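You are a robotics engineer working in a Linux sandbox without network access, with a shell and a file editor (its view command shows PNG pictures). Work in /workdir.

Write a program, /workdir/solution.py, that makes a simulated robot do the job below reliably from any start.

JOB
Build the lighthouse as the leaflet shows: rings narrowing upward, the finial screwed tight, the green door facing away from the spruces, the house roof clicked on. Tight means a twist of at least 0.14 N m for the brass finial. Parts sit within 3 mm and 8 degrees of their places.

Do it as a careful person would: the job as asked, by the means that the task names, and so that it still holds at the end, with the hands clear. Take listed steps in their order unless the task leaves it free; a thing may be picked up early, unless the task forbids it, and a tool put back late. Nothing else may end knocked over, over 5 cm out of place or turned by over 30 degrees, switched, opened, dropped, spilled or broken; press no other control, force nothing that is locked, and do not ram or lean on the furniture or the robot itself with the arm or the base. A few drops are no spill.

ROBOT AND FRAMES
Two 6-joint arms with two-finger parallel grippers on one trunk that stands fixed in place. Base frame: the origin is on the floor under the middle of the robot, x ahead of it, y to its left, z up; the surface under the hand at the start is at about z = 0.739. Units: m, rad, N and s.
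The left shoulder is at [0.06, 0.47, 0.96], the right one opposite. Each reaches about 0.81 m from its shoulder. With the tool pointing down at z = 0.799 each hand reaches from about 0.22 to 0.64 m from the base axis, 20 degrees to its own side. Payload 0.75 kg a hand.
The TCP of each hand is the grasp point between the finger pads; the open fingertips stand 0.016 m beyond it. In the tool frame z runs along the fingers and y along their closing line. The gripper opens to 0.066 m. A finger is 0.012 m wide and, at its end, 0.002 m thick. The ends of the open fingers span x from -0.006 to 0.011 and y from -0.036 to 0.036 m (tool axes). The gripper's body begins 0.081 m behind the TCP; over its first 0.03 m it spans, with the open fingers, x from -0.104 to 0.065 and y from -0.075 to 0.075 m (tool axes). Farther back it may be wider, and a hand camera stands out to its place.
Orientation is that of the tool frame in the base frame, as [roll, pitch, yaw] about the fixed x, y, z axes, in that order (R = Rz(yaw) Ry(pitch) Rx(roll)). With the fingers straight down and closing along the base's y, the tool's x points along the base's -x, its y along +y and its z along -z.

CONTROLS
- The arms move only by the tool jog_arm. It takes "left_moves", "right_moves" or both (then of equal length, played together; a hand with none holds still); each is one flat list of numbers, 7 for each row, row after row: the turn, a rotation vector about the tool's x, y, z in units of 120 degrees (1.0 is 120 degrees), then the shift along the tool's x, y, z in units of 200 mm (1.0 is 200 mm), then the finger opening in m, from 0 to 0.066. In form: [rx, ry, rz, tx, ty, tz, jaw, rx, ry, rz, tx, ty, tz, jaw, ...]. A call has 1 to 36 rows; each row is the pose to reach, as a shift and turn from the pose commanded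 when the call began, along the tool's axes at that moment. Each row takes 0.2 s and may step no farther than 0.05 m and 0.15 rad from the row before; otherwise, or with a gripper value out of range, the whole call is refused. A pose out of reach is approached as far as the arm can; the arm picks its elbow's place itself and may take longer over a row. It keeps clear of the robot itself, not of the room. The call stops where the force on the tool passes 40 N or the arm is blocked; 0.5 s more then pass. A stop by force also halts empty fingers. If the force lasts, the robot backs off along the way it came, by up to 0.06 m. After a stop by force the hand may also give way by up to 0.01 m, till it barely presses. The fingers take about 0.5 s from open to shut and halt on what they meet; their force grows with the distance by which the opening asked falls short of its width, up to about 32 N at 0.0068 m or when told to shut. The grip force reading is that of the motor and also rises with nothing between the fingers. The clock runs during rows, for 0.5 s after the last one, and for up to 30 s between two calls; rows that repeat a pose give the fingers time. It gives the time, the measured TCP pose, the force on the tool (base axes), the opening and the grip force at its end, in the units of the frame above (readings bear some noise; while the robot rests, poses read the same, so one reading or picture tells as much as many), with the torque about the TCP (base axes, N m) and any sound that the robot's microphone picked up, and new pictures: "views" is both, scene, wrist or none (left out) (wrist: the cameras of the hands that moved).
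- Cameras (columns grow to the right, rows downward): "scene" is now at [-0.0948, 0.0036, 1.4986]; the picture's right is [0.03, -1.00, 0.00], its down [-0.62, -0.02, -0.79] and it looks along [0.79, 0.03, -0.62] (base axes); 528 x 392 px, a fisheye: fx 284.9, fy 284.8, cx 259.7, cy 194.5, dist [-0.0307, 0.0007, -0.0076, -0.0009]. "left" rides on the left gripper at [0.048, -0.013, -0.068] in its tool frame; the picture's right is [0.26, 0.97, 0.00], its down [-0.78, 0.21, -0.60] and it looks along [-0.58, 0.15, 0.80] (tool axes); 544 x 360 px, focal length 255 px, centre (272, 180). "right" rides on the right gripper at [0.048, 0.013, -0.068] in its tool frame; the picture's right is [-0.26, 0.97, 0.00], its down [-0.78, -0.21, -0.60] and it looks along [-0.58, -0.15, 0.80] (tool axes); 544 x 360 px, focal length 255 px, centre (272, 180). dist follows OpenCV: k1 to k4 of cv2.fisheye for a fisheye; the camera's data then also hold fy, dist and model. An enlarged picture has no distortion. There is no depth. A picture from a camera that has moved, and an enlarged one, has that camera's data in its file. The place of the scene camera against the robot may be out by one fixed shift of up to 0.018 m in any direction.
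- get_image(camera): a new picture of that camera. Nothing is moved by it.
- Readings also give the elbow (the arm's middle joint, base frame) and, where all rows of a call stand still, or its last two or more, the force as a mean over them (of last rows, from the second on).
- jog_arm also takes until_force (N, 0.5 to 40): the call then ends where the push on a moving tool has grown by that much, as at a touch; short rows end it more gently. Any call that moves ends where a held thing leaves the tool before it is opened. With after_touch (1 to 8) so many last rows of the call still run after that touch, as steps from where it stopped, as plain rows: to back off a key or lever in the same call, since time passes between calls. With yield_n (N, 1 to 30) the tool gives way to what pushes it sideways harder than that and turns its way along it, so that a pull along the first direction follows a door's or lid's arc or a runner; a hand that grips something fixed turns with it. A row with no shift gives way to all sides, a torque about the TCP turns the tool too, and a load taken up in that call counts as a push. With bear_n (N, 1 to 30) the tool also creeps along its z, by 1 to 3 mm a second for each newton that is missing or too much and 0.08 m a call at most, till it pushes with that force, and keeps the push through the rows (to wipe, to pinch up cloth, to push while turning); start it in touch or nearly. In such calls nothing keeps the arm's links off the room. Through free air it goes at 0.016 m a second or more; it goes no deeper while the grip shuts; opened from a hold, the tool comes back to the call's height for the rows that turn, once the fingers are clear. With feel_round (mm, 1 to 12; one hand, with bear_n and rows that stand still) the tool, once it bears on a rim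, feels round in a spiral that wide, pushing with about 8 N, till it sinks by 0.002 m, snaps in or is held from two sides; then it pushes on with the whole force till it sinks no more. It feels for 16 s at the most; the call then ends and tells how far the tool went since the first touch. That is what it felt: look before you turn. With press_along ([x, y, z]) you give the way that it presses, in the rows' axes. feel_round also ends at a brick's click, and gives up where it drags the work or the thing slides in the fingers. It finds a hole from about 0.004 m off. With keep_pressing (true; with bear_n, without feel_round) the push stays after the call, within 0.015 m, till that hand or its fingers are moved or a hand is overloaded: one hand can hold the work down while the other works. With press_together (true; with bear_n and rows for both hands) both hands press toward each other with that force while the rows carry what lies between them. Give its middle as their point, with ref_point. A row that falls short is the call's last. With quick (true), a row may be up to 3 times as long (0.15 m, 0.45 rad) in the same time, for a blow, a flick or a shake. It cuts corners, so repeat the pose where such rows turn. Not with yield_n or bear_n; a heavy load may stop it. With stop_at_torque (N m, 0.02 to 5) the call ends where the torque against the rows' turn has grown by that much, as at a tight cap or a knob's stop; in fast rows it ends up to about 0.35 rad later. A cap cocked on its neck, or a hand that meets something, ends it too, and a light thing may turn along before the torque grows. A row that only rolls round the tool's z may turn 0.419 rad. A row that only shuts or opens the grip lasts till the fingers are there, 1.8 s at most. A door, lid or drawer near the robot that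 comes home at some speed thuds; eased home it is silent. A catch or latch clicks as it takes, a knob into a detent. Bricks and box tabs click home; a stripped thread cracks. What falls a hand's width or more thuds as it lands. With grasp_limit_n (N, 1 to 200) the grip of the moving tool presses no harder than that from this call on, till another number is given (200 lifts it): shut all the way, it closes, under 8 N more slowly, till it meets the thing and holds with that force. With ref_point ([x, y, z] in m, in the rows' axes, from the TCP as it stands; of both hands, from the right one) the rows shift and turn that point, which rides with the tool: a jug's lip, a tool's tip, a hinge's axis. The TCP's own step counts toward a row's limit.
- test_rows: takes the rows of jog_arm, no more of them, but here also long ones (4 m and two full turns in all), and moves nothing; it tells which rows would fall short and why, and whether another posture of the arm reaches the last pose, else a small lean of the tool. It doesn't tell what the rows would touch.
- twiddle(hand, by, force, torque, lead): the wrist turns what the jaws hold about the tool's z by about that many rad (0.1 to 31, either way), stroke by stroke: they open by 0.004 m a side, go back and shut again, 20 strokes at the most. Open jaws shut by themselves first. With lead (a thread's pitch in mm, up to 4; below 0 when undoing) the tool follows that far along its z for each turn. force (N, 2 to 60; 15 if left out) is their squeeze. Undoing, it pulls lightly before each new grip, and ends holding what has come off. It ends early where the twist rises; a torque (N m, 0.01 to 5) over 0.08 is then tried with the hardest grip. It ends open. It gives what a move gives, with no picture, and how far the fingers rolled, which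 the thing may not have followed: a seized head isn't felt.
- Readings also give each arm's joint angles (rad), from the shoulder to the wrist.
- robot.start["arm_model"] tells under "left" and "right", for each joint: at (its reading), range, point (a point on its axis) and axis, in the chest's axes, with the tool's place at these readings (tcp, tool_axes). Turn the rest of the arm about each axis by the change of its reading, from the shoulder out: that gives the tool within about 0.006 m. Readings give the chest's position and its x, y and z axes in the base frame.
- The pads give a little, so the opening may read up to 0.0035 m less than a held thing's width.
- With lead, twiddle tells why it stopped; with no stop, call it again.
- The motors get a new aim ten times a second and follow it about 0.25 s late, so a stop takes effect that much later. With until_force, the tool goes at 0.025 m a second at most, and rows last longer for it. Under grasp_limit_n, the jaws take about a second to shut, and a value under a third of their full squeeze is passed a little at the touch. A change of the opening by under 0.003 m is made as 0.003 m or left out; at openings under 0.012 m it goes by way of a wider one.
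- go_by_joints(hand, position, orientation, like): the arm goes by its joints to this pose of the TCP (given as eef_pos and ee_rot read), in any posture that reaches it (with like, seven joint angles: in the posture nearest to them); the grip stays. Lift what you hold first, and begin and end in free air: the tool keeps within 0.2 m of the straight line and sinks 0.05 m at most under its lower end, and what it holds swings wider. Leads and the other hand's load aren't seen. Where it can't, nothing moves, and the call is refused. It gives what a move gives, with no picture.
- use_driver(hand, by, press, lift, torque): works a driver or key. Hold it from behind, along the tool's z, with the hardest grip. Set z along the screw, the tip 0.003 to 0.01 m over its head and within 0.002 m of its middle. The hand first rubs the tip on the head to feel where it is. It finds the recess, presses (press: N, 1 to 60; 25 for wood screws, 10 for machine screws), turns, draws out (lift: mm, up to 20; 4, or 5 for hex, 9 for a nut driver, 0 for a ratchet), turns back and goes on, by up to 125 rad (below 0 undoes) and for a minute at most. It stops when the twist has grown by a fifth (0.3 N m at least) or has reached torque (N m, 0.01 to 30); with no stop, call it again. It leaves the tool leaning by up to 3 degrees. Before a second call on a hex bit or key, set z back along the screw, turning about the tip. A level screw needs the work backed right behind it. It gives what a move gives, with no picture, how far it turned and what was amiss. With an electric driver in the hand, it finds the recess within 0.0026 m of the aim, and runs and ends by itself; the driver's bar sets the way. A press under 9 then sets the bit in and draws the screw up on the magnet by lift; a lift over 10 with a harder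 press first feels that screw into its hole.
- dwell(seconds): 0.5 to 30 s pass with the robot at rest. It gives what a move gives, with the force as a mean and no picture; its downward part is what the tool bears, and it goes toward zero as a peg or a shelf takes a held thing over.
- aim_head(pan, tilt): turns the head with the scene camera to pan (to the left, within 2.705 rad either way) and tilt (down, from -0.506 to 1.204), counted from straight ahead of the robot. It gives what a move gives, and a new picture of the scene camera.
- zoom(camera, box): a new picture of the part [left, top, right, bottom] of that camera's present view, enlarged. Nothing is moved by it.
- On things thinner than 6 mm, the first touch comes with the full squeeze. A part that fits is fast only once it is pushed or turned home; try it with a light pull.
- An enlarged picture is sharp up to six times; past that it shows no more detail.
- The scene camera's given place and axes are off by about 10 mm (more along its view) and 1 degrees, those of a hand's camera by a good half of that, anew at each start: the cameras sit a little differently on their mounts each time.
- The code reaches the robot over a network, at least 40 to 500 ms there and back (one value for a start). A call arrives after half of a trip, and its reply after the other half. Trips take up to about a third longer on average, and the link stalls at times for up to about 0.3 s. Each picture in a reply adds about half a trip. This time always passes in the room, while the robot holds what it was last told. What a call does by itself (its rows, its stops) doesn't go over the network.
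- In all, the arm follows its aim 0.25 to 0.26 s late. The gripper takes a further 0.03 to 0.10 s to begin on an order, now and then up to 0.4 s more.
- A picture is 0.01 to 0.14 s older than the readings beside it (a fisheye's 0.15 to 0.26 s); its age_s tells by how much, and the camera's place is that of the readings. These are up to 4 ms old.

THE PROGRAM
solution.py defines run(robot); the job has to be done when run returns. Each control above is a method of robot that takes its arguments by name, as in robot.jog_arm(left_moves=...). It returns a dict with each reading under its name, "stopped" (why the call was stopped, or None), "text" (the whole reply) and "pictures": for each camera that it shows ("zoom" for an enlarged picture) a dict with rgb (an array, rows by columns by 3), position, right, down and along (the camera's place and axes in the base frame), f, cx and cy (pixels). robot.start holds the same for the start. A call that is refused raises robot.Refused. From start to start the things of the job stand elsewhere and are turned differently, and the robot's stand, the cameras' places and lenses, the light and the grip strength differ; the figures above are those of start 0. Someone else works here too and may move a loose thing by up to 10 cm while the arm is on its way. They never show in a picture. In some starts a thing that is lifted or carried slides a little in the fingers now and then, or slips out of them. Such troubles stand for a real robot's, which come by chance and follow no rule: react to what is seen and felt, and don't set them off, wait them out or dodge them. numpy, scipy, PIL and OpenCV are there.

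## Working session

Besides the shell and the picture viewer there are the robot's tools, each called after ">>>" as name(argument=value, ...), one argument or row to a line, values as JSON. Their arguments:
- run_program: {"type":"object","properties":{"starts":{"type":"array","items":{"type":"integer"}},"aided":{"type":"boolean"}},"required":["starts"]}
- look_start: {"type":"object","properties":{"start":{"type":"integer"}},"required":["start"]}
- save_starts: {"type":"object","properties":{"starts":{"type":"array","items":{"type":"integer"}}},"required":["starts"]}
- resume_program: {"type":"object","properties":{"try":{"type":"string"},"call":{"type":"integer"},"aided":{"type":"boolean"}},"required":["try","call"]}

Start 0 reads:
time_s: 0.0
left_eef_pos: [0.3312, 0.1267, 1.0059]
left_ee_rot: [3.129, -0.007, 3.14]
left_contact_force: [-0.8, 0.0, -0.1]
left_torque: [-0.03, 0.02, -0.04]
left_finger_gap: 0.066
left_grip_force: 0.1
left_joint angles: [0.902, 0.284, 0.0, 1.372, -0.002, 1.499, 0.901]
left_elbow: [0.1478, 0.3592, 1.2311]
right_eef_pos: [0.3597, -0.2134, 1.0343]
right_ee_rot: [-3.134, -0.009, -3.138]
right_contact_force: [-0.6, 0.1, 0.3]
right_torque: [0.03, 0.01, 0.01]
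right_finger_gap: 0.066
right_grip_force: 0.0
right_joint angles: [0.709, 0.127, 0.0, 1.496, 0.0, 1.529, 0.703]
right_elbow: [0.1339, -0.4069, 1.2503]
chest position: [-0.0001, -0.0001, 0.9599]
chest axes: [[1.0, 0.0001, 0.0], [-0.0001, 1.0, 0.0], [0.0, 0.0, 1.0]]
head pan, tilt: [0.031, 0.667]
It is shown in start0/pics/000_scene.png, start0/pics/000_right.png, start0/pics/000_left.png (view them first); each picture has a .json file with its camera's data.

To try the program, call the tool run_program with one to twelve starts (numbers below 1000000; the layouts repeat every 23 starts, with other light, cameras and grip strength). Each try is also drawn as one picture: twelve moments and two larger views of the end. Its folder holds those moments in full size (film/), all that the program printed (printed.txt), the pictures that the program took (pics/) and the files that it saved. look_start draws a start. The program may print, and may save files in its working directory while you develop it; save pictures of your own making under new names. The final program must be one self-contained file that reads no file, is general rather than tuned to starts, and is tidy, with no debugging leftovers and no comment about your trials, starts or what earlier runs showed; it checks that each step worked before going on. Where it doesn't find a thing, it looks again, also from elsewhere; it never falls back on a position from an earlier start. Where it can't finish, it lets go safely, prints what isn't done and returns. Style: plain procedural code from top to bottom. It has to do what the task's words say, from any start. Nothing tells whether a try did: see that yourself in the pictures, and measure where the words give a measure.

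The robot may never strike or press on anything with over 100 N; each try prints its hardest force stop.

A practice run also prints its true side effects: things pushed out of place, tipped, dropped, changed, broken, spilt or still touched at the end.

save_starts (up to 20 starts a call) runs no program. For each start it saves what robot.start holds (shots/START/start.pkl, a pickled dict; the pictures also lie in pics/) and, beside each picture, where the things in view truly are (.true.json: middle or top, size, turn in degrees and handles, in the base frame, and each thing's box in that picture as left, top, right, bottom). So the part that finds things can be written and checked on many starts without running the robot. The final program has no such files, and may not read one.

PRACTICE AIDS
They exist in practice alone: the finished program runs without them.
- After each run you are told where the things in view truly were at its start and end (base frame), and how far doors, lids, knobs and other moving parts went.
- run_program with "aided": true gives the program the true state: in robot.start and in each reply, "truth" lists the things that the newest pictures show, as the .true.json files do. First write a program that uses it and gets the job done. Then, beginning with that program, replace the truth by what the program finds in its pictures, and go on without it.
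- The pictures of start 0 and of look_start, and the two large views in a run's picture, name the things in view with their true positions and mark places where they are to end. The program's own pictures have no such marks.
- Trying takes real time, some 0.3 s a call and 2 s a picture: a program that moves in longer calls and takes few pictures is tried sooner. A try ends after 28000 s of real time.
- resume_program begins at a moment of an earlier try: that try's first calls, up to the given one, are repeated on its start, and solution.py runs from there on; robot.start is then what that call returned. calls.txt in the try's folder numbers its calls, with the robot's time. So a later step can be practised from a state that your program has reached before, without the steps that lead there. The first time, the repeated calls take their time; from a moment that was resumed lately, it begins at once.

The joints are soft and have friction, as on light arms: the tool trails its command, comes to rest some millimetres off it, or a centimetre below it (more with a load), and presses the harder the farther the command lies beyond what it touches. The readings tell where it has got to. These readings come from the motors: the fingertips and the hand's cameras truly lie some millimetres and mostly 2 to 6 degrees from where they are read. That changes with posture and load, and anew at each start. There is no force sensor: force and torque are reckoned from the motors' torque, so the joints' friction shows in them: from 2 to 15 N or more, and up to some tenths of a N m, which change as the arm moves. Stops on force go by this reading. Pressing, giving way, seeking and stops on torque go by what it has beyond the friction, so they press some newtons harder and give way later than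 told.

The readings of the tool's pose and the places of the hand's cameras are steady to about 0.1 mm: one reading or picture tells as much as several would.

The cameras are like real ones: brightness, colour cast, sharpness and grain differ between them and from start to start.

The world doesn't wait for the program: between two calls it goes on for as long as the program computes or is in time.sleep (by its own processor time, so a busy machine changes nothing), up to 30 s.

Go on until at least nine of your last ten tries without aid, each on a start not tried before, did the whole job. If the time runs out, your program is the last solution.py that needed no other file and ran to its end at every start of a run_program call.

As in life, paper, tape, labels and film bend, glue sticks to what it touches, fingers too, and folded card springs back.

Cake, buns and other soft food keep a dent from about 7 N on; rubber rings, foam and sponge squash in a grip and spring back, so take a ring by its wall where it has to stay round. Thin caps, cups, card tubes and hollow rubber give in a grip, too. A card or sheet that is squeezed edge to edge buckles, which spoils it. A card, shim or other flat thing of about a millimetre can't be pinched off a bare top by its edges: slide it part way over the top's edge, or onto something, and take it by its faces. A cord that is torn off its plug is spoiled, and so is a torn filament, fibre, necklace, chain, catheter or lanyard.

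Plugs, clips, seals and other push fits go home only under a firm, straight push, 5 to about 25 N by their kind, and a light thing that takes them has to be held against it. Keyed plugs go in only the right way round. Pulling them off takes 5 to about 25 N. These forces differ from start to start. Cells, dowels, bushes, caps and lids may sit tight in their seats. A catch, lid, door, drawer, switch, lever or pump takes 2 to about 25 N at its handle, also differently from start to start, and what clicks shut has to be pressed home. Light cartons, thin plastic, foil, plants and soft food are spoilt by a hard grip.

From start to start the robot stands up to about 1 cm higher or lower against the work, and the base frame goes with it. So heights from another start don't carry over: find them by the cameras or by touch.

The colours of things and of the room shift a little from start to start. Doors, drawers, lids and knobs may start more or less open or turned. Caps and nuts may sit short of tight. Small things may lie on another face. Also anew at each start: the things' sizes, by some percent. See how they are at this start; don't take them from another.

```bash
cd /workdir; ls -laR . | head -50; cat start0/pics/*.json; nproc; free -g; python3 -c "import cv2, scipy, numpy; print(cv2.__version__, scipy.__version__, numpy.__version__)"
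```

```text
.:
total 16
drwxr-xr-x  4 agent agent 4096 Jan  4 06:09 .
drwxr-xr-x 22 root  root  4096 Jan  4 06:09 ..
drwxr-xr-x  2 agent agent 4096 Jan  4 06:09 pics
drwxr-xr-x  3 agent agent 4096 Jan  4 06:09 start0

./pics:
total 8
drwxr-xr-x 2 agent agent 4096 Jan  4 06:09 .
drwxr-xr-x 4 agent agent 4096 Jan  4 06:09 ..

./start0:
total 12
drwxr-xr-x 3 agent agent 4096 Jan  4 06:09 .
drwxr-xr-x 4 agent agent 4096 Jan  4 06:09 ..
drwxr-xr-x 2 agent agent 4096 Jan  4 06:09 pics

./start0/pics:
total 912
drwxr-xr-x 2 agent agent   4096 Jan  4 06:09 .
drwxr-xr-x 3 agent agent   4096 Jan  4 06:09 ..
-rw-r--r-- 1 agent agent    197 Jan  1  1970 000_left.json
-rw-r--r-- 1 agent agent 292564 Jan  1  1970 000_left.png
-rw-r--r-- 1 agent agent    201 Jan  1  1970 000_right.json
-rw-r--r-- 1 agent agent 306144 Jan  1  1970 000_right.png
-rw-r--r-- 1 agent agent    274 Jan  1  1970 000_scene.json
-rw-r--r-- 1 agent agent 307342 Jan  1  1970 000_scene.png
{"position": [0.2842, 0.1147, 1.0733], "right": [-0.2543, 0.967, 0.0145], "down": [0.7797, 0.1961, 0.5947], "along": [0.5722, 0.1625, -0.8039], "f": 254.9, "cx": 272.0, "cy": 180.0, "age_s": 0.097}{"position": [0.3138, -0.2007, 1.1022], "right": [0.2533, 0.9674, -0.0078], "down": [0.7805, -0.1996, 0.5924], "along": [0.5714, -0.1563, -0.8056], "f": 254.9, "cx": 272.0, "cy": 180.0, "age_s": 0.095}{"position": [-0.0948, 0.0036, 1.4986], "right": [0.0323, -0.9995, 0.0], "down": [-0.6177, -0.02, -0.7862], "along": [0.7858, 0.0254, -0.618], "f": 284.9, "cx": 259.7, "cy": 194.5, "fy": 284.8, "dist": [-0.0307, 0.0007, -0.0076, -0.0009], "model": "fisheye", "age_s": 0.203}2
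               total        used        free      shared  buff/cache   available
Mem:               3           0           3           0           0           3
Swap:              0           0           0
4.12.0 1.16.1 2.3.5
```

View /workdir/start0/pics/000_scene.png

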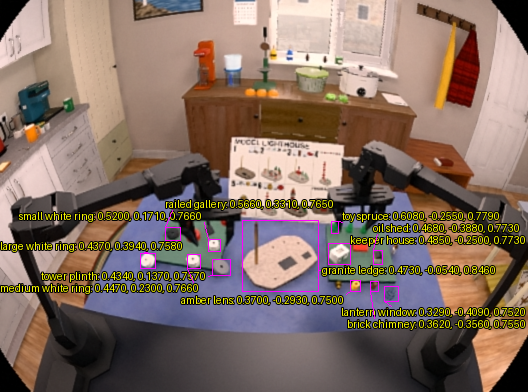

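View /workdir/start0/pics/000_right.png

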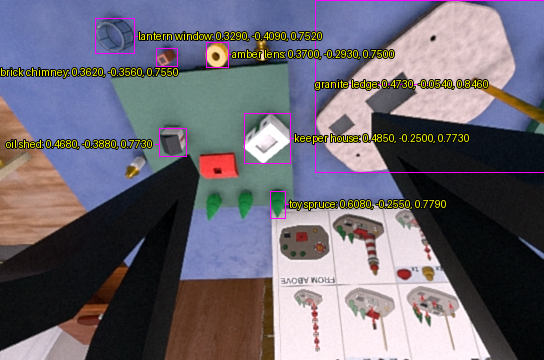

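View /workdir/start0/pics/000_left.png

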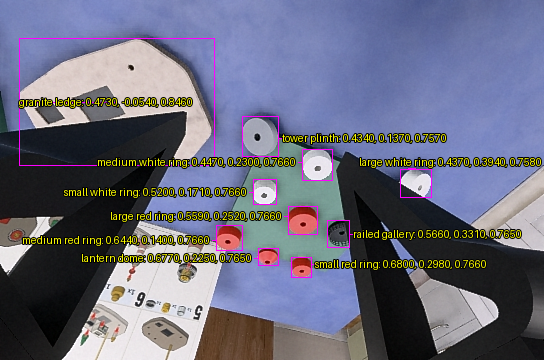

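>>> save_starts(
  starts=[0,1,2,3,4,5,6,7,8,9,10,11],
)

```text
shots/0: start.pkl, pics/000_scene.true.json, pics/000_right.true.json, pics/000_left.true.json
shots/1: start.pkl, pics/000_scene.true.json, pics/000_right.true.json, pics/000_left.true.json
shots/2: start.pkl, pics/000_scene.true.json, pics/000_right.true.json, pics/000_left.true.json
shots/3: start.pkl, pics/000_scene.true.json, pics/000_right.true.json, pics/000_left.true.json
shots/4: start.pkl, pics/000_scene.true.json, pics/000_right.true.json, pics/000_left.true.json
shots/5: start.pkl, pics/000_scene.true.json, pics/000_right.true.json, pics/000_left.true.json
shots/6: start.pkl, pics/000_scene.true.json, pics/000_right.true.json, pics/000_left.true.json
shots/7: start.pkl, pics/000_scene.true.json, pics/000_right.true.json, pics/000_left.true.json
shots/8: start.pkl, pics/000_scene.true.json, pics/000_right.true.json, pics/000_left.true.json
shots/9: start.pkl, pics/000_scene.true.json, pics/000_right.true.json, pics/000_left.true.json
shots/10: start.pkl, pics/000_scene.true.json, pics/000_right.true.json, pics/000_left.true.json
shots/11: start.pkl, pics/000_scene.true.json, pics/000_right.true.json, pics/000_left.true.json
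```

```bash
cd /workdir; cat > solution.py <<'EOF'
import numpy as np
from PIL import Image
def run(robot):
    s = robot.start
    for k,v in s.items():
        if k not in ('pictures',): print(k, v)
    for name, box in dict(leaf=[220,125,360,230], l1=[225,130,290,180], l2=[285,135,350,185], l3=[225,170,290,220], l4=[285,172,350,222], ledge=[230,210,330,300], left=[130,205,240,290], right=[315,205,425,310]).items():
        r = robot.zoom(camera='scene', box=box)
        print(name, r['text'])
        p = r['pictures']['zoom']
        print({k:v for k,v in p.items() if k!='rgb'}, p['rgb'].shape)
EOF
```

```text
(no output)
```

>>> run_program(
  starts=[0],
  aided=true,
)

```text
start 0: the program ran to its end; ended at 3 s after 8 calls; force stops 0; side effects: none; picture: runs/002_start0/film.png
truly, at the start (base frame, m): granite ledge middle [0.473, -0.054, 0.846], turned -55.0 degrees; tower plinth middle [0.434, 0.137, 0.757], turned -179.0 degrees; large red ring middle [0.559, 0.252, 0.766], turned -95.0 degrees; large white ring middle [0.437, 0.394, 0.758], turned -150.0 degrees; medium red ring middle [0.644, 0.14, 0.766], turned -137.0 degrees; medium white ring middle [0.447, 0.23, 0.766], turned 98.0 degrees; small red ring middle [0.68, 0.298, 0.766], turned 96.0 degrees; small white ring middle [0.52, 0.171, 0.766], turned -129.0 degrees; railed gallery middle [0.566, 0.331, 0.765], turned -95.0 degrees; amber lens middle [0.37, -0.293, 0.75], turned -71.0 degrees; lantern window middle [0.329, -0.409, 0.752], turned 48.0 degrees; lantern dome middle [0.677, 0.225, 0.765], turned 168.0 degrees; keeper house middle [0.485, -0.25, 0.773], turned -55.0 degrees; brick chimney middle [0.362, -0.356, 0.755], turned 102.0 degrees; oil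 shed middle [0.468, -0.388, 0.773], turned 170.0 degrees; toy spruce middle [0.608, -0.255, 0.779], turned -95.0 degrees
truly, at the end (base frame, m): granite ledge middle [0.473, -0.054, 0.846], turned -55.0 degrees; tower plinth middle [0.434, 0.137, 0.757], turned -179.0 degrees; large red ring middle [0.559, 0.252, 0.766], turned -95.0 degrees; large white ring middle [0.437, 0.394, 0.758], turned -150.0 degrees; medium red ring middle [0.644, 0.14, 0.766], turned -137.0 degrees; medium white ring middle [0.447, 0.23, 0.766], turned 98.0 degrees; small red ring middle [0.68, 0.298, 0.766], turned 96.0 degrees; small white ring middle [0.52, 0.171, 0.766], turned -129.0 degrees; railed gallery middle [0.566, 0.331, 0.765], turned -95.0 degrees; amber lens middle [0.37, -0.293, 0.75], turned -71.0 degrees; lantern window middle [0.329, -0.409, 0.752], turned 48.0 degrees; lantern dome middle [0.677, 0.225, 0.765], turned 168.0 degrees; keeper house middle [0.485, -0.25, 0.773], turned -55.0 degrees; brick chimney middle [0.362, -0.356, 0.755], turned 102.0 degrees; oil shed middle [0.468, -0.388, 0.773], turned 170.0 degrees; toy spruce middle [0.608, -0.255, 0.779], turned -95.0 degrees
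[[-1.0, -0.0031, 0.0087], [-0.0032, 1.0, -0.0078], [-0.0087, -0.0078, -0.9999]]}}
leaf 3.55 times; it has an f, cx and cy of its own
{'position': array([-0.0948,  0.0036,  1.4986]), 'right': array([ 0.0322, -0.9995,  0.    ]), 'down': array([-0.6177, -0.0199, -0.7862]), 'along': array([ 0.7858,  0.0253, -0.618 ]), 'f': 1012.6, 'cx': 145.3, 'cy': 329.9, 'age_s': 0.197} (528, 528, 3)
l1 6.91 times; it has an f, cx and cy of its own
{'position': array([-0.0948,  0.0036,  1.4986]), 'right': array([ 0.0322, -0.9995,  0.    ]), 'down': array([-0.6177, -0.0199, -0.7862]), 'along': array([ 0.7858,  0.0253, -0.618 ]), 'f': 1969.7, 'cx': 279.7, 'cy': 542.3, 'age_s': 0.208} (528, 528, 3)
l2 6.91 times; it has an f, cx and cy of its own
{'position': array([-0.0948,  0.0036,  1.4986]), 'right': array([ 0.0322, -0.9995,  0.    ]), 'down': array([-0.6177, -0.0199, -0.7862]), 'along': array([ 0.7858,  0.0253, -0.618 ]), 'f': 1969.7, 'cx': -153.9, 'cy': 514.2, 'age_s': 0.209} (528, 528, 3)
l3 6.91 times; it has an f, cx and cy of its own
{'position': array([-0.0948,  0.0036,  1.4986]), 'right': array([ 0.0322, -0.9995,  0.    ]), 'down': array([-0.6177, -0.0199, -0.7862]), 'along': array([ 0.7858,  0.0253, -0.618 ]), 'f': 1969.7, 'cx': 279.2, 'cy': 260.5, 'age_s': 0.21} (528, 528, 3)
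l4 6.91 times; it has an f, cx and cy of its own
{'position': array([-0.0948,  0.0036,  1.4986]), 'right': array([ 0.0322, -0.9995,  0.    ]), 'down': array([-0.6177, -0.0199, -0.7862]), 'along': array([ 0.7858,  0.0253, -0.618 ]), 'f': 1969.7, 'cx': -149.3, 'cy': 245.6, 'age_s': 0.221} (528, 528, 3)
ledge 4.93 times; it has an f, cx and cy of its own
{'position': array([-0.0948,  0.0036,  1.4986]), 'right': array([ 0.0322, -0.9995,  0.    ]), 'down': array([-0.6177, -0.0199, -0.7862]), 'along': array([ 0.7858,  0.0253, -0.618 ]), 'f': 1403.3, 'cx': 154.3, 'cy': -55.1, 'age_s': 0.222} (528, 528, 3)
left 4.13 times; it has an f, cx and cy of its own
{'position': array([-0.0948,  0.0036,  1.4986]), 'right': array([ 0.0322, -0.9995,  0.    ]), 'down': array([-0.6177, -0.0199, -0.7862]), 'along': array([ 0.7858,  0.0253, -0.618 ]), 'f': 1177.7, 'cx': 609.4, 'cy': 17.4, 'age_s': 0.223} (528, 528, 3)
right 3.55 times; it has an f, cx and cy of its own
{'position': array([-0.0948,  0.0036,  1.4986]), 'right': array([ 0.0322, -0.9995,  0.    ]), 'down': array([-0.6177, -0.0199, -0.7862]), 'along': array([ 0.7858,  0.0253, -0.618 ]), 'f': 1011.7, 'cx': -199.4, 'cy': -9.3, 'age_s': 0.224} (528, 528, 3)
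```

```bash
cd /workdir; ls -R runs | head -60; cat runs/002_start0/printed.txt | head -80; cat runs/002_start0/calls.txt; for c in scene left right; do echo $c; cat shots/0/pics/000_$c.true.json; echo; done
```

```text
runs:
002_start0

runs/002_start0:
calls.txt
film
film.png
pics
printed.txt
solution.py

runs/002_start0/film:
00_0s.png
01_0s.png
02_0s.png
03_0s.png
04_0s.png
05_0s.png
06_3s.png
07_3s.png
08_3s.png
09_3s.png
10_3s.png
11_3s.png

runs/002_start0/pics:
000_left.json
000_left.png
000_right.json
000_right.png
000_scene.json
000_scene.png
001_zoom.json
001_zoom.png
002_zoom.json
002_zoom.png
003_zoom.json
003_zoom.png
004_zoom.json
004_zoom.png
005_zoom.json
005_zoom.png
006_zoom.json
006_zoom.png
007_zoom.json
007_zoom.png
008_zoom.json
008_zoom.png
stopped None
text time_s: 0.0
left_eef_pos: [0.3312, 0.1267, 1.0059]
left_ee_rot: [3.129, -0.007, 3.14]
left_contact_force: [-0.8, 0.0, -0.1]
left_torque: [-0.03, 0.02, -0.04]
left_finger_gap: 0.066
left_grip_force: 0.1
left_joint angles: [0.902, 0.284, 0.0, 1.372, -0.002, 1.499, 0.901]
left_elbow: [0.1478, 0.3592, 1.2311]
right_eef_pos: [0.3597, -0.2134, 1.0343]
right_ee_rot: [-3.134, -0.009, -3.138]
right_contact_force: [-0.6, 0.1, 0.3]
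right_torque: [0.03, 0.01, 0.01]
right_finger_gap: 0.066
right_grip_force: 0.0
right_joint angles: [0.709, 0.127, 0.0, 1.496, 0.0, 1.529, 0.703]
right_elbow: [0.1339, -0.4069, 1.2503]
chest position: [-0.0001, -0.0001, 0.9599]
chest axes: [[1.0, 0.0001, 0.0], [-0.0001, 1.0, 0.0], [0.0, 0.0, 1.0]]
head pan, tilt: [0.031, 0.667]
time_s 0.0
left_eef_pos [0.3312, 0.1267, 1.0059]
left_ee_rot [3.129, -0.007, 3.14]
left_contact_force [-0.8, 0.0, -0.1]
left_torque [-0.03, 0.02, -0.04]
left_finger_gap 0.066
left_grip_force 0.1
left_joint angles [0.902, 0.284, 0.0, 1.372, -0.002, 1.499, 0.901]
left_elbow [0.1478, 0.3592, 1.2311]
right_eef_pos [0.3597, -0.2134, 1.0343]
right_ee_rot [-3.134, -0.009, -3.138]
right_contact_force [-0.6, 0.1, 0.3]
right_torque [0.03, 0.01, 0.01]
right_finger_gap 0.066
right_grip_force 0.0
right_joint angles [0.709, 0.127, 0.0, 1.496, 0.0, 1.529, 0.703]
right_elbow [0.1339, -0.4069, 1.2503]
chest position [-0.0001, -0.0001, 0.9599]
chest axes [[1.0, 0.0001, 0.0], [-0.0001, 1.0, 0.0], [0.0, 0.0, 1.0]]
head pan, tilt [0.031, 0.667]
truth [{'name': 'granite ledge', 'centre': [0.473, -0.054, 0.846], 'size': [0.244, 0.168, 0.214], 'yaw': -55.0, 'tilt': 0, 'foot_top_z': [0.739, 0.953]}, {'name': 'tower plinth', 'centre': [0.434, 0.137, 0.757], 'size': [0.055, 0.055, 0.011], 'yaw': -179.0, 'tilt': 32, 'foot_top_z': [0.736, 0.778]}, {'name': 'large red ring', 'centre': [0.559, 0.252, 0.766], 'size': [0.051, 0.051, 0.02], 'yaw': -95.0, 'tilt': 0, 'foot_top_z': [0.756, 0.775]}, {'name': 'large white ring', 'centre': [0.437, 0.394, 0.758], 'size': [0.048, 0.048, 0.02], 'yaw': -150.0, 'tilt': 28, 'foot_top_z': [0.735, 0.781]}, {'name': 'medium red ring', 'centre': [0.644, 0.14, 0.766], 'size': [0.046, 0.046, 0.02], 'yaw': -137.0, 'tilt': 0, 'foot_top_z': [0.756, 0.775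]}, {'name': 'medium white ring', 'centre': [0.447, 0.23, 0.766], 'size': [0.043, 0.043, 0.02], 'yaw': 98.0, 'tilt': 0, 'foot_top_z': [0.756, 0.775]}, {'name': 'small red ring', 'centre': [0.68, 0.298, 0.766], 'size': [0.04, 0.04, 0.02], 'yaw': 96.0, 'tilt': 0, 'foot_top_z': [0.756, 0.775]}, {'name': 'small white ring', 'centre': [0.52, 0.171, 0.766], 'size': [0.038, 0.038, 0.02], 'yaw': -129.0, 'tilt': 0, 'foot_top_z': [0.756, 0.775]}, {'name': 'railed gallery', 'centre': [0.566, 0.331, 0.765], 'size': [0.05, 0.05, 0.019], 'yaw': -95.0, 'tilt': 0, 'foot_top_z': [0.756, 0.774]}, {'name': 'amber lens', 'centre': [0.37, -0.293, 0.75], 'size': [0.025, 0.025, 0.023], 'yaw': -71.0, 'tilt': 0, 'foot_top_z': [0.739, 0.761]}, {'name': 'lantern window', 'centre': [0.329, -0.409, 0.752], 'size': [0.032, 0.032, 0.026], 'yaw': 48.0, 'tilt': 0, 'foot_top_z': [0.739, 0.765]}, {'name': 'lantern dome', 'centre': [0.677, 0.225, 0.765], 'size': [0.04, 0.04, 0.019], 'yaw': 168.0, 'tilt': 0, 'foot_top_z': [0.756, 0.774]}, {'name': 'keeper house', 'centre': [0.485, -0.25, 0.773], 'size': [0.053, 0.038, 0.034], 'yaw': -55.0, 'tilt': 0, 'foot_top_z': [0.756, 0.79]}, {'name': 'brick chimney', 'centre': [0.362, -0.356, 0.755], 'size': [0.011, 0.011, 0.032], 'yaw': 102.0, 'tilt': 0, 'foot_top_z': [0.739, 0.771]}, {'name': 'oil shed', 'centre': [0.468, -0.388, 0.773], 'size': [0.029, 0.026, 0.035], 'yaw': 170.0, 'tilt': 0, 'foot_top_z': [0.756, 0.791]}, {'name': 'toy spruce', 'centre': [0.608, -0.255, 0.779], 'size': [0.026, 0.026, 0.07], 'yaw': -95.0, 'tilt': 0, 'foot_top_z': [0.744, 0.814]}]
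arm_model {'left': {'at': [0.90286, 0.28466, 0.0, 1.37148, -0.00122, 1.49959, 0.90111], 'range': [[-3.05433, 3.05433], [-1.81514, 1.22173], [0.0, 0.0], [0.03491, 3.10669], [-3.05433, 3.05433], [-1.8326, 2.19911], [-3.05433, 3.05433]], 'point': [[0.06, 0.47, -0.048], [0.06, 0.47, 0.0], [0.06, 0.47, 0.0], [0.1476, 0.359, 0.2712], [0.271, 0.2025, 0.2541], [0.3327, 0.1243, 0.2456], [0.3319, 0.1256, 0.1409]], 'axis': [[0.0, 0.0, -1.0], [0.7851, 0.6194, 0.0], [0.0, 0.0, 0.0], [0.7851, 0.6194, 0.0], [-0.6171, 0.7822, 0.0853], [0.7852, 0.6193, 0.0012], [0.0079, -0.0119, 0.9999]], 'slides': [False, False, False, False, False, False, False], 'tcp': [0.3312, 0.1267, 0.0459], 'tool_axes': [[-1.0, 0.001, 0.0071], [0.0011, 0.9999, 0.0119], [-0.0071, 0.0119, -0.9999]]}, 'right': {'at': [0.70791, 0.12758, 0.0, 1.49645, 0.00017, 1.52978, 0.70389], 'range': [[-3.05433, 3.05433], [-1.81514, 1.22173], [0.0, 0.0], [0.03491, 3.10669], [-3.05433, 3.05433], [-1.8326, 2.19911], [-3.05433, 3.05433]], 'point': [[0.06, -0.47, -0.0481], [0.06, -0.47, 0.0], [0.06, -0.47, 0.0], [0.1339, -0.4068, 0.29], [0.2856, -0.2769, 0.2793], [0.3615, -0.212, 0.274], [0.3605, -0.2128, 0.1693]], 'axis': [[0.0, 0.0, 1.0], [-0.6503, 0.7597, 0.0], [0.0, 0.0, 0.0], [-0.6503, 0.7597, 0.0], [0.7586, 0.6493, -0.0533], [-0.6503, 0.7597, 0.0002], [-0.0095, -0.0078, -0.9999]], 'slides': [False, False, False, False, False, False, False], 'tcp': [0.3597, -0.2135, 0.0743], 'tool_axes': [[-1.0, -0.0031, 0.0087], [-0.0032, 1.0, -0.0078], [-0.0087, -0.0078, -0.9999]]}}
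leaf 3.55 times; it has an f, cx and cy of its own
{'position': array([-0.0948,  0.0036,  1.4986]), 'right': array([ 0.0322, -0.9995,  0.    ]), 'down': array([-0.6177, -0.0199, -0.7862]), 'along': array([ 0.7858,  0.0253, -0.618 ]), 'f': 1012.6, 'cx': 145.3, 'cy': 329.9, 'age_s': 0.197} (528, 528, 3)
l1 6.91 times; it has an f, cx and cy of its own
{'position': array([-0.0948,  0.0036,  1.4986]), 'right': array([ 0.0322, -0.9995,  0.    ]), 'down': array([-0.6177, -0.0199, -0.7862]), 'along': array([ 0.7858,  0.0253, -0.618 ]), 'f': 1969.7, 'cx': 279.7, 'cy': 542.3, 'age_s': 0.208} (528, 528, 3)
l2 6.91 times; it has an f, cx and cy of its own
{'position': array([-0.0948,  0.0036,  1.4986]), 'right': array([ 0.0322, -0.9995,  0.    ]), 'down': array([-0.6177, -0.0199, -0.7862]), 'along': array([ 0.7858,  0.0253, -0.618 ]), 'f': 1969.7, 'cx': -153.9, 'cy': 514.2, 'age_s': 0.209} (528, 528, 3)
l3 6.91 times; it has an f, cx and cy of its own
{'position': array([-0.0948,  0.0036,  1.4986]), 'right': array([ 0.0322, -0.9995,  0.    ]), 'down': array([-0.6177, -0.0199, -0.7862]), 'along': array([ 0.7858,  0.0253, -0.618 ]), 'f': 1969.7, 'cx': 279.2, 'cy': 260.5, 'age_s': 0.21} (528, 528, 3)
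l4 6.91 times; it has an f, cx and cy of its own
{'position': array([-0.0948,  0.0036,  1.4986]), 'right': array([ 0.0322, -0.9995,  0.    ]), 'down': array([-0.6177, -0.0199, -0.7862]), 'along': array([ 0.7858,  0.0253, -0.618 ]), 'f': 1969.7, 'cx': -149.3, 'cy': 245.6, 'age_s': 0.221} (528, 528, 3)
ledge 4.93 times; it has an f, cx and cy of its own
{'position': array([-0.0948,  0.0036,  1.4986]), 'right': array([ 0.0322, -0.9995,  0.    ]), 'down': array([-0.6177, -0.0199, -0.7862]), 'along': array([ 0.7858,  0.0253, -0.618 ]), 'f': 1403.3, 'cx': 154.3, 'cy': -55.1, 'age_s': 0.222} (528, 528, 3)
left 4.13 times; it has an f, cx and cy of its own
{'position': array([-0.0948,  0.0036,  1.4986]), 'right': array([ 0.0322, -0.9995,  0.    ]), 'down': array([-0.6177, -0.0199, -0.7862]), 'along': array([ 0.7858,  0.0253, -0.618 ]), 'f': 1177.7, 'cx': 609.4, 'cy': 17.4, 'age_s': 0.223} (528, 528, 3)
right 3.55 times; it has an f, cx and cy of its own
{'position': array([-0.0948,  0.0036,  1.4986]), 'right': array([ 0.0322, -0.9995,  0.    ]), 'down': array([-0.6177, -0.0199, -0.7862]), 'along': array([ 0.7858,  0.0253, -0.618 ]), 'f': 1011.7, 'cx': -199.4, 'cy': -9.3, 'age_s': 0.224} (528, 528, 3)
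1 0.2 s zoom
2 0.6 s zoom
3 1.0 s zoom
4 1.4 s zoom
5 1.8 s zoom
6 2.2 s zoom
7 2.6 s zoom
8 3.0 s zoom
scene
{"time_s": 0.0, "things": [{"name": "granite ledge", "centre": [0.473, -0.054, 0.846], "size": [0.244, 0.168, 0.214], "yaw": -55.0, "tilt": 0, "foot_top_z": [0.739, 0.953], "box": [242, 220, 318, 291]}, {"name": "tower plinth", "centre": [0.434, 0.137, 0.757], "size": [0.055, 0.055, 0.011], "yaw": -179.0, "tilt": 32, "foot_top_z": [0.736, 0.778], "box": [212, 259, 230, 275]}, {"name": "large red ring", "centre": [0.559, 0.252, 0.766], "size": [0.051, 0.051, 0.02], "yaw": -95.0, "tilt": 0, "foot_top_z": [0.756, 0.775]}, {"name": "large white ring", "centre": [0.437, 0.394, 0.758], "size": [0.048, 0.048, 0.02], "yaw": -150.0, "tilt": 28, "foot_top_z": [0.735, 0.781], "box": [140, 253, 155, 268]}, {"name": "medium red ring", "centre": [0.644, 0.14, 0.766], "size": [0.046, 0.046, 0.02], "yaw": -137.0, "tilt": 0, "foot_top_z": [0.756, 0.775]}, {"name": "medium white ring", "centre": [0.447, 0.23, 0.766], "size": [0.043, 0.043, 0.02], "yaw": 98.0, "tilt": 0, "foot_top_z": [0.756, 0.775], "box": [187, 254, 200, 268]}, {"name": "small red ring", "centre": [0.68, 0.298, 0.766], "size": [0.04, 0.04, 0.02], "yaw": 96.0, "tilt": 0, "foot_top_z": [0.756, 0.775]}, {"name": "small white ring", "centre": [0.52, 0.171, 0.766], "size": [0.038, 0.038, 0.02], "yaw": -129.0, "tilt": 0, "foot_top_z": [0.756, 0.775], "box": [208, 239, 220, 251]}, {"name": "railed gallery", "centre": [0.566, 0.331, 0.765], "size": [0.05, 0.05, 0.019], "yaw": -95.0, "tilt": 0, "foot_top_z": [0.756, 0.774], "box": [165, 227, 180, 240]}, {"name": "amber lens", "centre": [0.37, -0.293, 0.75], "size": [0.025, 0.025, 0.023], "yaw": -71.0, "tilt": 0, "foot_top_z": [0.739, 0.761], "box": [350, 280, 360, 291]},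 {"name": "lantern window", "centre": [0.329, -0.409, 0.752], "size": [0.032, 0.032, 0.026], "yaw": 48.0, "tilt": 0, "foot_top_z": [0.739, 0.765], "box": [384, 286, 398, 301]}, {"name": "lantern dome", "centre": [0.677, 0.225, 0.765], "size": [0.04, 0.04, 0.019], "yaw": 168.0, "tilt": 0, "foot_top_z": [0.756, 0.774]}, {"name": "keeper house", "centre": [0.485, -0.25, 0.773], "size": [0.053, 0.038, 0.034], "yaw": -55.0, "tilt": 0, "foot_top_z": [0.756, 0.79], "box": [328, 243, 350, 264]}, {"name": "brick chimney", "centre": [0.362, -0.356, 0.755], "size": [0.011, 0.011, 0.032], "yaw": 102.0, "tilt": 0, "foot_top_z": [0.739, 0.771], "box": [370, 281, 378, 291]}, {"name": "oil shed", "centre": [0.468, -0.388, 0.773], "size": [0.029, 0.026, 0.035], "yaw": 170.0, "tilt": 0, "foot_top_z": [0.756, 0.791], "box": [373, 250, 382, 264]}, {"name": "toy spruce", "centre": [0.608, -0.255, 0.779], "size": [0.026, 0.026, 0.07], "yaw": -95.0, "tilt": 0, "foot_top_z": [0.744, 0.814], "box": [331, 221, 338, 233]}]}
left
{"time_s": 0.0, "things": [{"name": "granite ledge", "centre": [0.473, -0.054, 0.846], "size": [0.244, 0.168, 0.214], "yaw": -55.0, "tilt": 0, "foot_top_z": [0.739, 0.953], "box": [19, 38, 214, 165]}, {"name": "tower plinth", "centre": [0.434, 0.137, 0.757], "size": [0.055, 0.055, 0.011], "yaw": -179.0, "tilt": 32, "foot_top_z": [0.736, 0.778], "box": [242, 116, 278, 156]}, {"name": "large red ring", "centre": [0.559, 0.252, 0.766], "size": [0.051, 0.051, 0.02], "yaw": -95.0, "tilt": 0, "foot_top_z": [0.756, 0.775], "box": [288, 206, 317, 234]}, {"name": "large white ring", "centre": [0.437, 0.394, 0.758], "size": [0.048, 0.048, 0.02], "yaw": -150.0, "tilt": 28, "foot_top_z": [0.735, 0.781], "box": [400, 169, 431, 197]}, {"name": "medium red ring", "centre": [0.644, 0.14,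 0.766], "size": [0.046, 0.046, 0.02], "yaw": -137.0, "tilt": 0, "foot_top_z": [0.756, 0.775], "box": [216, 225, 242, 250]}, {"name": "medium white ring", "centre": [0.447, 0.23, 0.766], "size": [0.043, 0.043, 0.02], "yaw": 98.0, "tilt": 0, "foot_top_z": [0.756, 0.775], "box": [302, 149, 332, 180]}, {"name": "small red ring", "centre": [0.68, 0.298, 0.766], "size": [0.04, 0.04, 0.02], "yaw": 96.0, "tilt": 0, "foot_top_z": [0.756, 0.775], "box": [291, 257, 311, 277]}, {"name": "small white ring", "centre": [0.52, 0.171, 0.766], "size": [0.038, 0.038, 0.02], "yaw": -129.0, "tilt": 0, "foot_top_z": [0.756, 0.775], "box": [253, 179, 276, 204]}, {"name": "railed gallery", "centre": [0.566, 0.331, 0.765], "size": [0.05, 0.05, 0.019], "yaw": -95.0, "tilt": 0, "foot_top_z": [0.756, 0.774], "box": [327, 220, 349, 247]}, {"name": "amber lens", "centre": [0.37, -0.293, 0.75], "size": [0.025, 0.025, 0.023], "yaw": -71.0, "tilt": 0, "foot_top_z": [0.739, 0.761]}, {"name": "lantern window", "centre": [0.329, -0.409, 0.752], "size": [0.032, 0.032, 0.026], "yaw": 48.0, "tilt": 0, "foot_top_z": [0.739, 0.765]}, {"name": "lantern dome", "centre": [0.677, 0.225, 0.765], "size": [0.04, 0.04, 0.019], "yaw": 168.0, "tilt": 0, "foot_top_z": [0.756, 0.774], "box": [258, 248, 278, 265]}, {"name": "keeper house", "centre": [0.485, -0.25, 0.773], "size": [0.053, 0.038, 0.034], "yaw": -55.0, "tilt": 0, "foot_top_z": [0.756, 0.79]}, {"name": "brick chimney", "centre": [0.362, -0.356, 0.755], "size": [0.011, 0.011, 0.032], "yaw": 102.0, "tilt": 0, "foot_top_z": [0.739, 0.771]}, {"name": "oil shed", "centre": [0.468, -0.388, 0.773], "size": [0.029, 0.026, 0.035], "yaw": 170.0, "tilt": 0, "foot_top_z": [0.756, 0.791]}, {"name": "toy spruce", "centre": [0.608, -0.255, 0.779], "size": [0.026, 0.026, 0.07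], "yaw": -95.0, "tilt": 0, "foot_top_z": [0.744, 0.814]}]}
right
{"time_s": 0.0, "things": [{"name": "granite ledge", "centre": [0.473, -0.054, 0.846], "size": [0.244, 0.168, 0.214], "yaw": -55.0, "tilt": 0, "foot_top_z": [0.739, 0.953], "box": [315, 0, 544, 172]}, {"name": "tower plinth", "centre": [0.434, 0.137, 0.757], "size": [0.055, 0.055, 0.011], "yaw": -179.0, "tilt": 32, "foot_top_z": [0.736, 0.778]}, {"name": "large red ring", "centre": [0.559, 0.252, 0.766], "size": [0.051, 0.051, 0.02], "yaw": -95.0, "tilt": 0, "foot_top_z": [0.756, 0.775]}, {"name": "large white ring", "centre": [0.437, 0.394, 0.758], "size": [0.048, 0.048, 0.02], "yaw": -150.0, "tilt": 28, "foot_top_z": [0.735, 0.781]}, {"name": "medium red ring", "centre": [0.644, 0.14, 0.766], "size": [0.046, 0.046, 0.02], "yaw": -137.0, "tilt": 0, "foot_top_z": [0.756, 0.775]}, {"name": "medium white ring", "centre": [0.447, 0.23, 0.766], "size": [0.043, 0.043, 0.02], "yaw": 98.0, "tilt": 0, "foot_top_z": [0.756, 0.775]}, {"name": "small red ring", "centre": [0.68, 0.298, 0.766], "size": [0.04, 0.04, 0.02], "yaw": 96.0, "tilt": 0, "foot_top_z": [0.756, 0.775]}, {"name": "small white ring", "centre": [0.52, 0.171, 0.766], "size": [0.038, 0.038, 0.02], "yaw": -129.0, "tilt": 0, "foot_top_z": [0.756, 0.775]}, {"name": "railed gallery", "centre": [0.566, 0.331, 0.765], "size": [0.05, 0.05, 0.019], "yaw": -95.0, "tilt": 0, "foot_top_z": [0.756, 0.774]}, {"name": "amber lens", "centre": [0.37, -0.293, 0.75], "size": [0.025, 0.025, 0.023], "yaw": -71.0, "tilt": 0, "foot_top_z": [0.739, 0.761], "box": [206, 42, 228, 67]}, {"name": "lantern window", "centre": [0.329, -0.409, 0.752], "size": [0.032, 0.032, 0.026], "yaw": 48.0, "tilt": 0, "foot_top_z": [0.739, 0.765], "box": [95, 18, 134, 53]}, {"name": "lantern dome",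 "centre": [0.677, 0.225, 0.765], "size": [0.04, 0.04, 0.019], "yaw": 168.0, "tilt": 0, "foot_top_z": [0.756, 0.774]}, {"name": "keeper house", "centre": [0.485, -0.25, 0.773], "size": [0.053, 0.038, 0.034], "yaw": -55.0, "tilt": 0, "foot_top_z": [0.756, 0.79], "box": [244, 113, 290, 163]}, {"name": "brick chimney", "centre": [0.362, -0.356, 0.755], "size": [0.011, 0.011, 0.032], "yaw": 102.0, "tilt": 0, "foot_top_z": [0.739, 0.771], "box": [156, 48, 177, 66]}, {"name": "oil shed", "centre": [0.468, -0.388, 0.773], "size": [0.029, 0.026, 0.035], "yaw": 170.0, "tilt": 0, "foot_top_z": [0.756, 0.791], "box": [159, 128, 186, 156]}, {"name": "toy spruce", "centre": [0.608, -0.255, 0.779], "size": [0.026, 0.026, 0.07], "yaw": -95.0, "tilt": 0, "foot_top_z": [0.744, 0.814], "box": [270, 191, 285, 218]}]}
```

View /workdir/runs/002_start0/film.png

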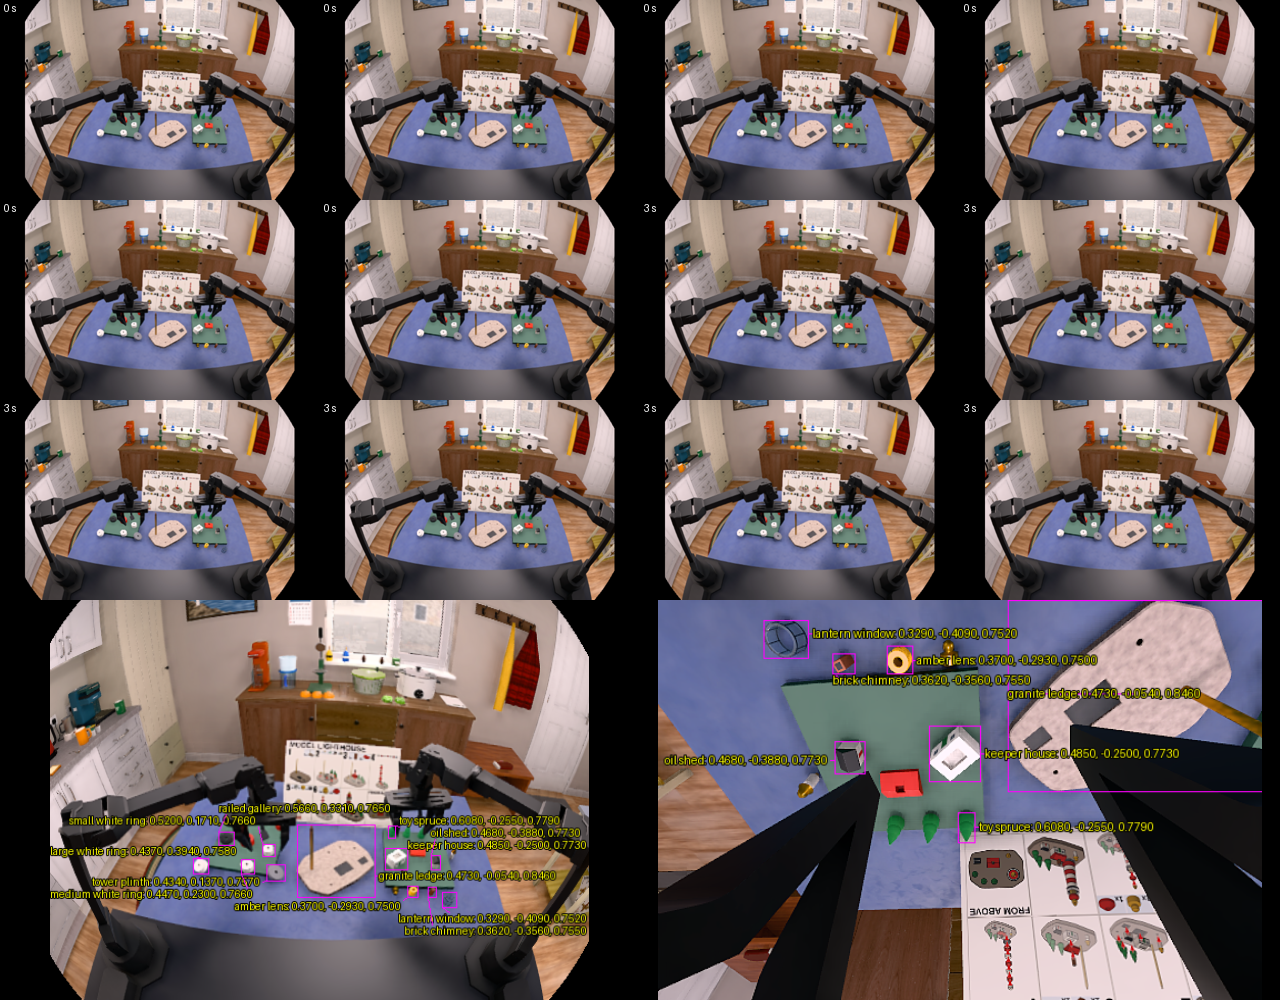

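```bash
cd /workdir; mkdir -p tmp; cat > mont.py <<'EOF'
import sys
from PIL import Image, ImageDraw
def mont(files, out, cols=2, scale=1.0, label=False):
    ims=[Image.open(f).convert('RGB') for f in files]
    ims=[i.resize((int(i.width*scale),int(i.height*scale)),Image.LANCZOS) for i in ims]
    w=max(i.width for i in ims);h=max(i.height for i in ims)
    rows=(len(ims)+cols-1)//cols
    M=Image.new('RGB',(w*cols,h*rows))
    for k,i in enumerate(ims):
        if label: ImageDraw.Draw(i).text((3,3),'/'.join(files[k].split('/')[-3:]).replace('pics/',''),fill=(255,255,0))
        M.paste(i,((k%cols)*w,(k//cols)*h))
    M.save(out)
if __name__=='__main__':
    mont(sys.argv[4:],sys.argv[1],int(sys.argv[2]),float(sys.argv[3]),True)
EOF
python3 mont.py tmp/a.png 2 1.3 runs/002_start0/pics/00[2-5]_zoom.png; python3 mont.py tmp/b.png 2 1.3 runs/002_start0/pics/00[1678]_zoom.png
```

```text
(no output)
```

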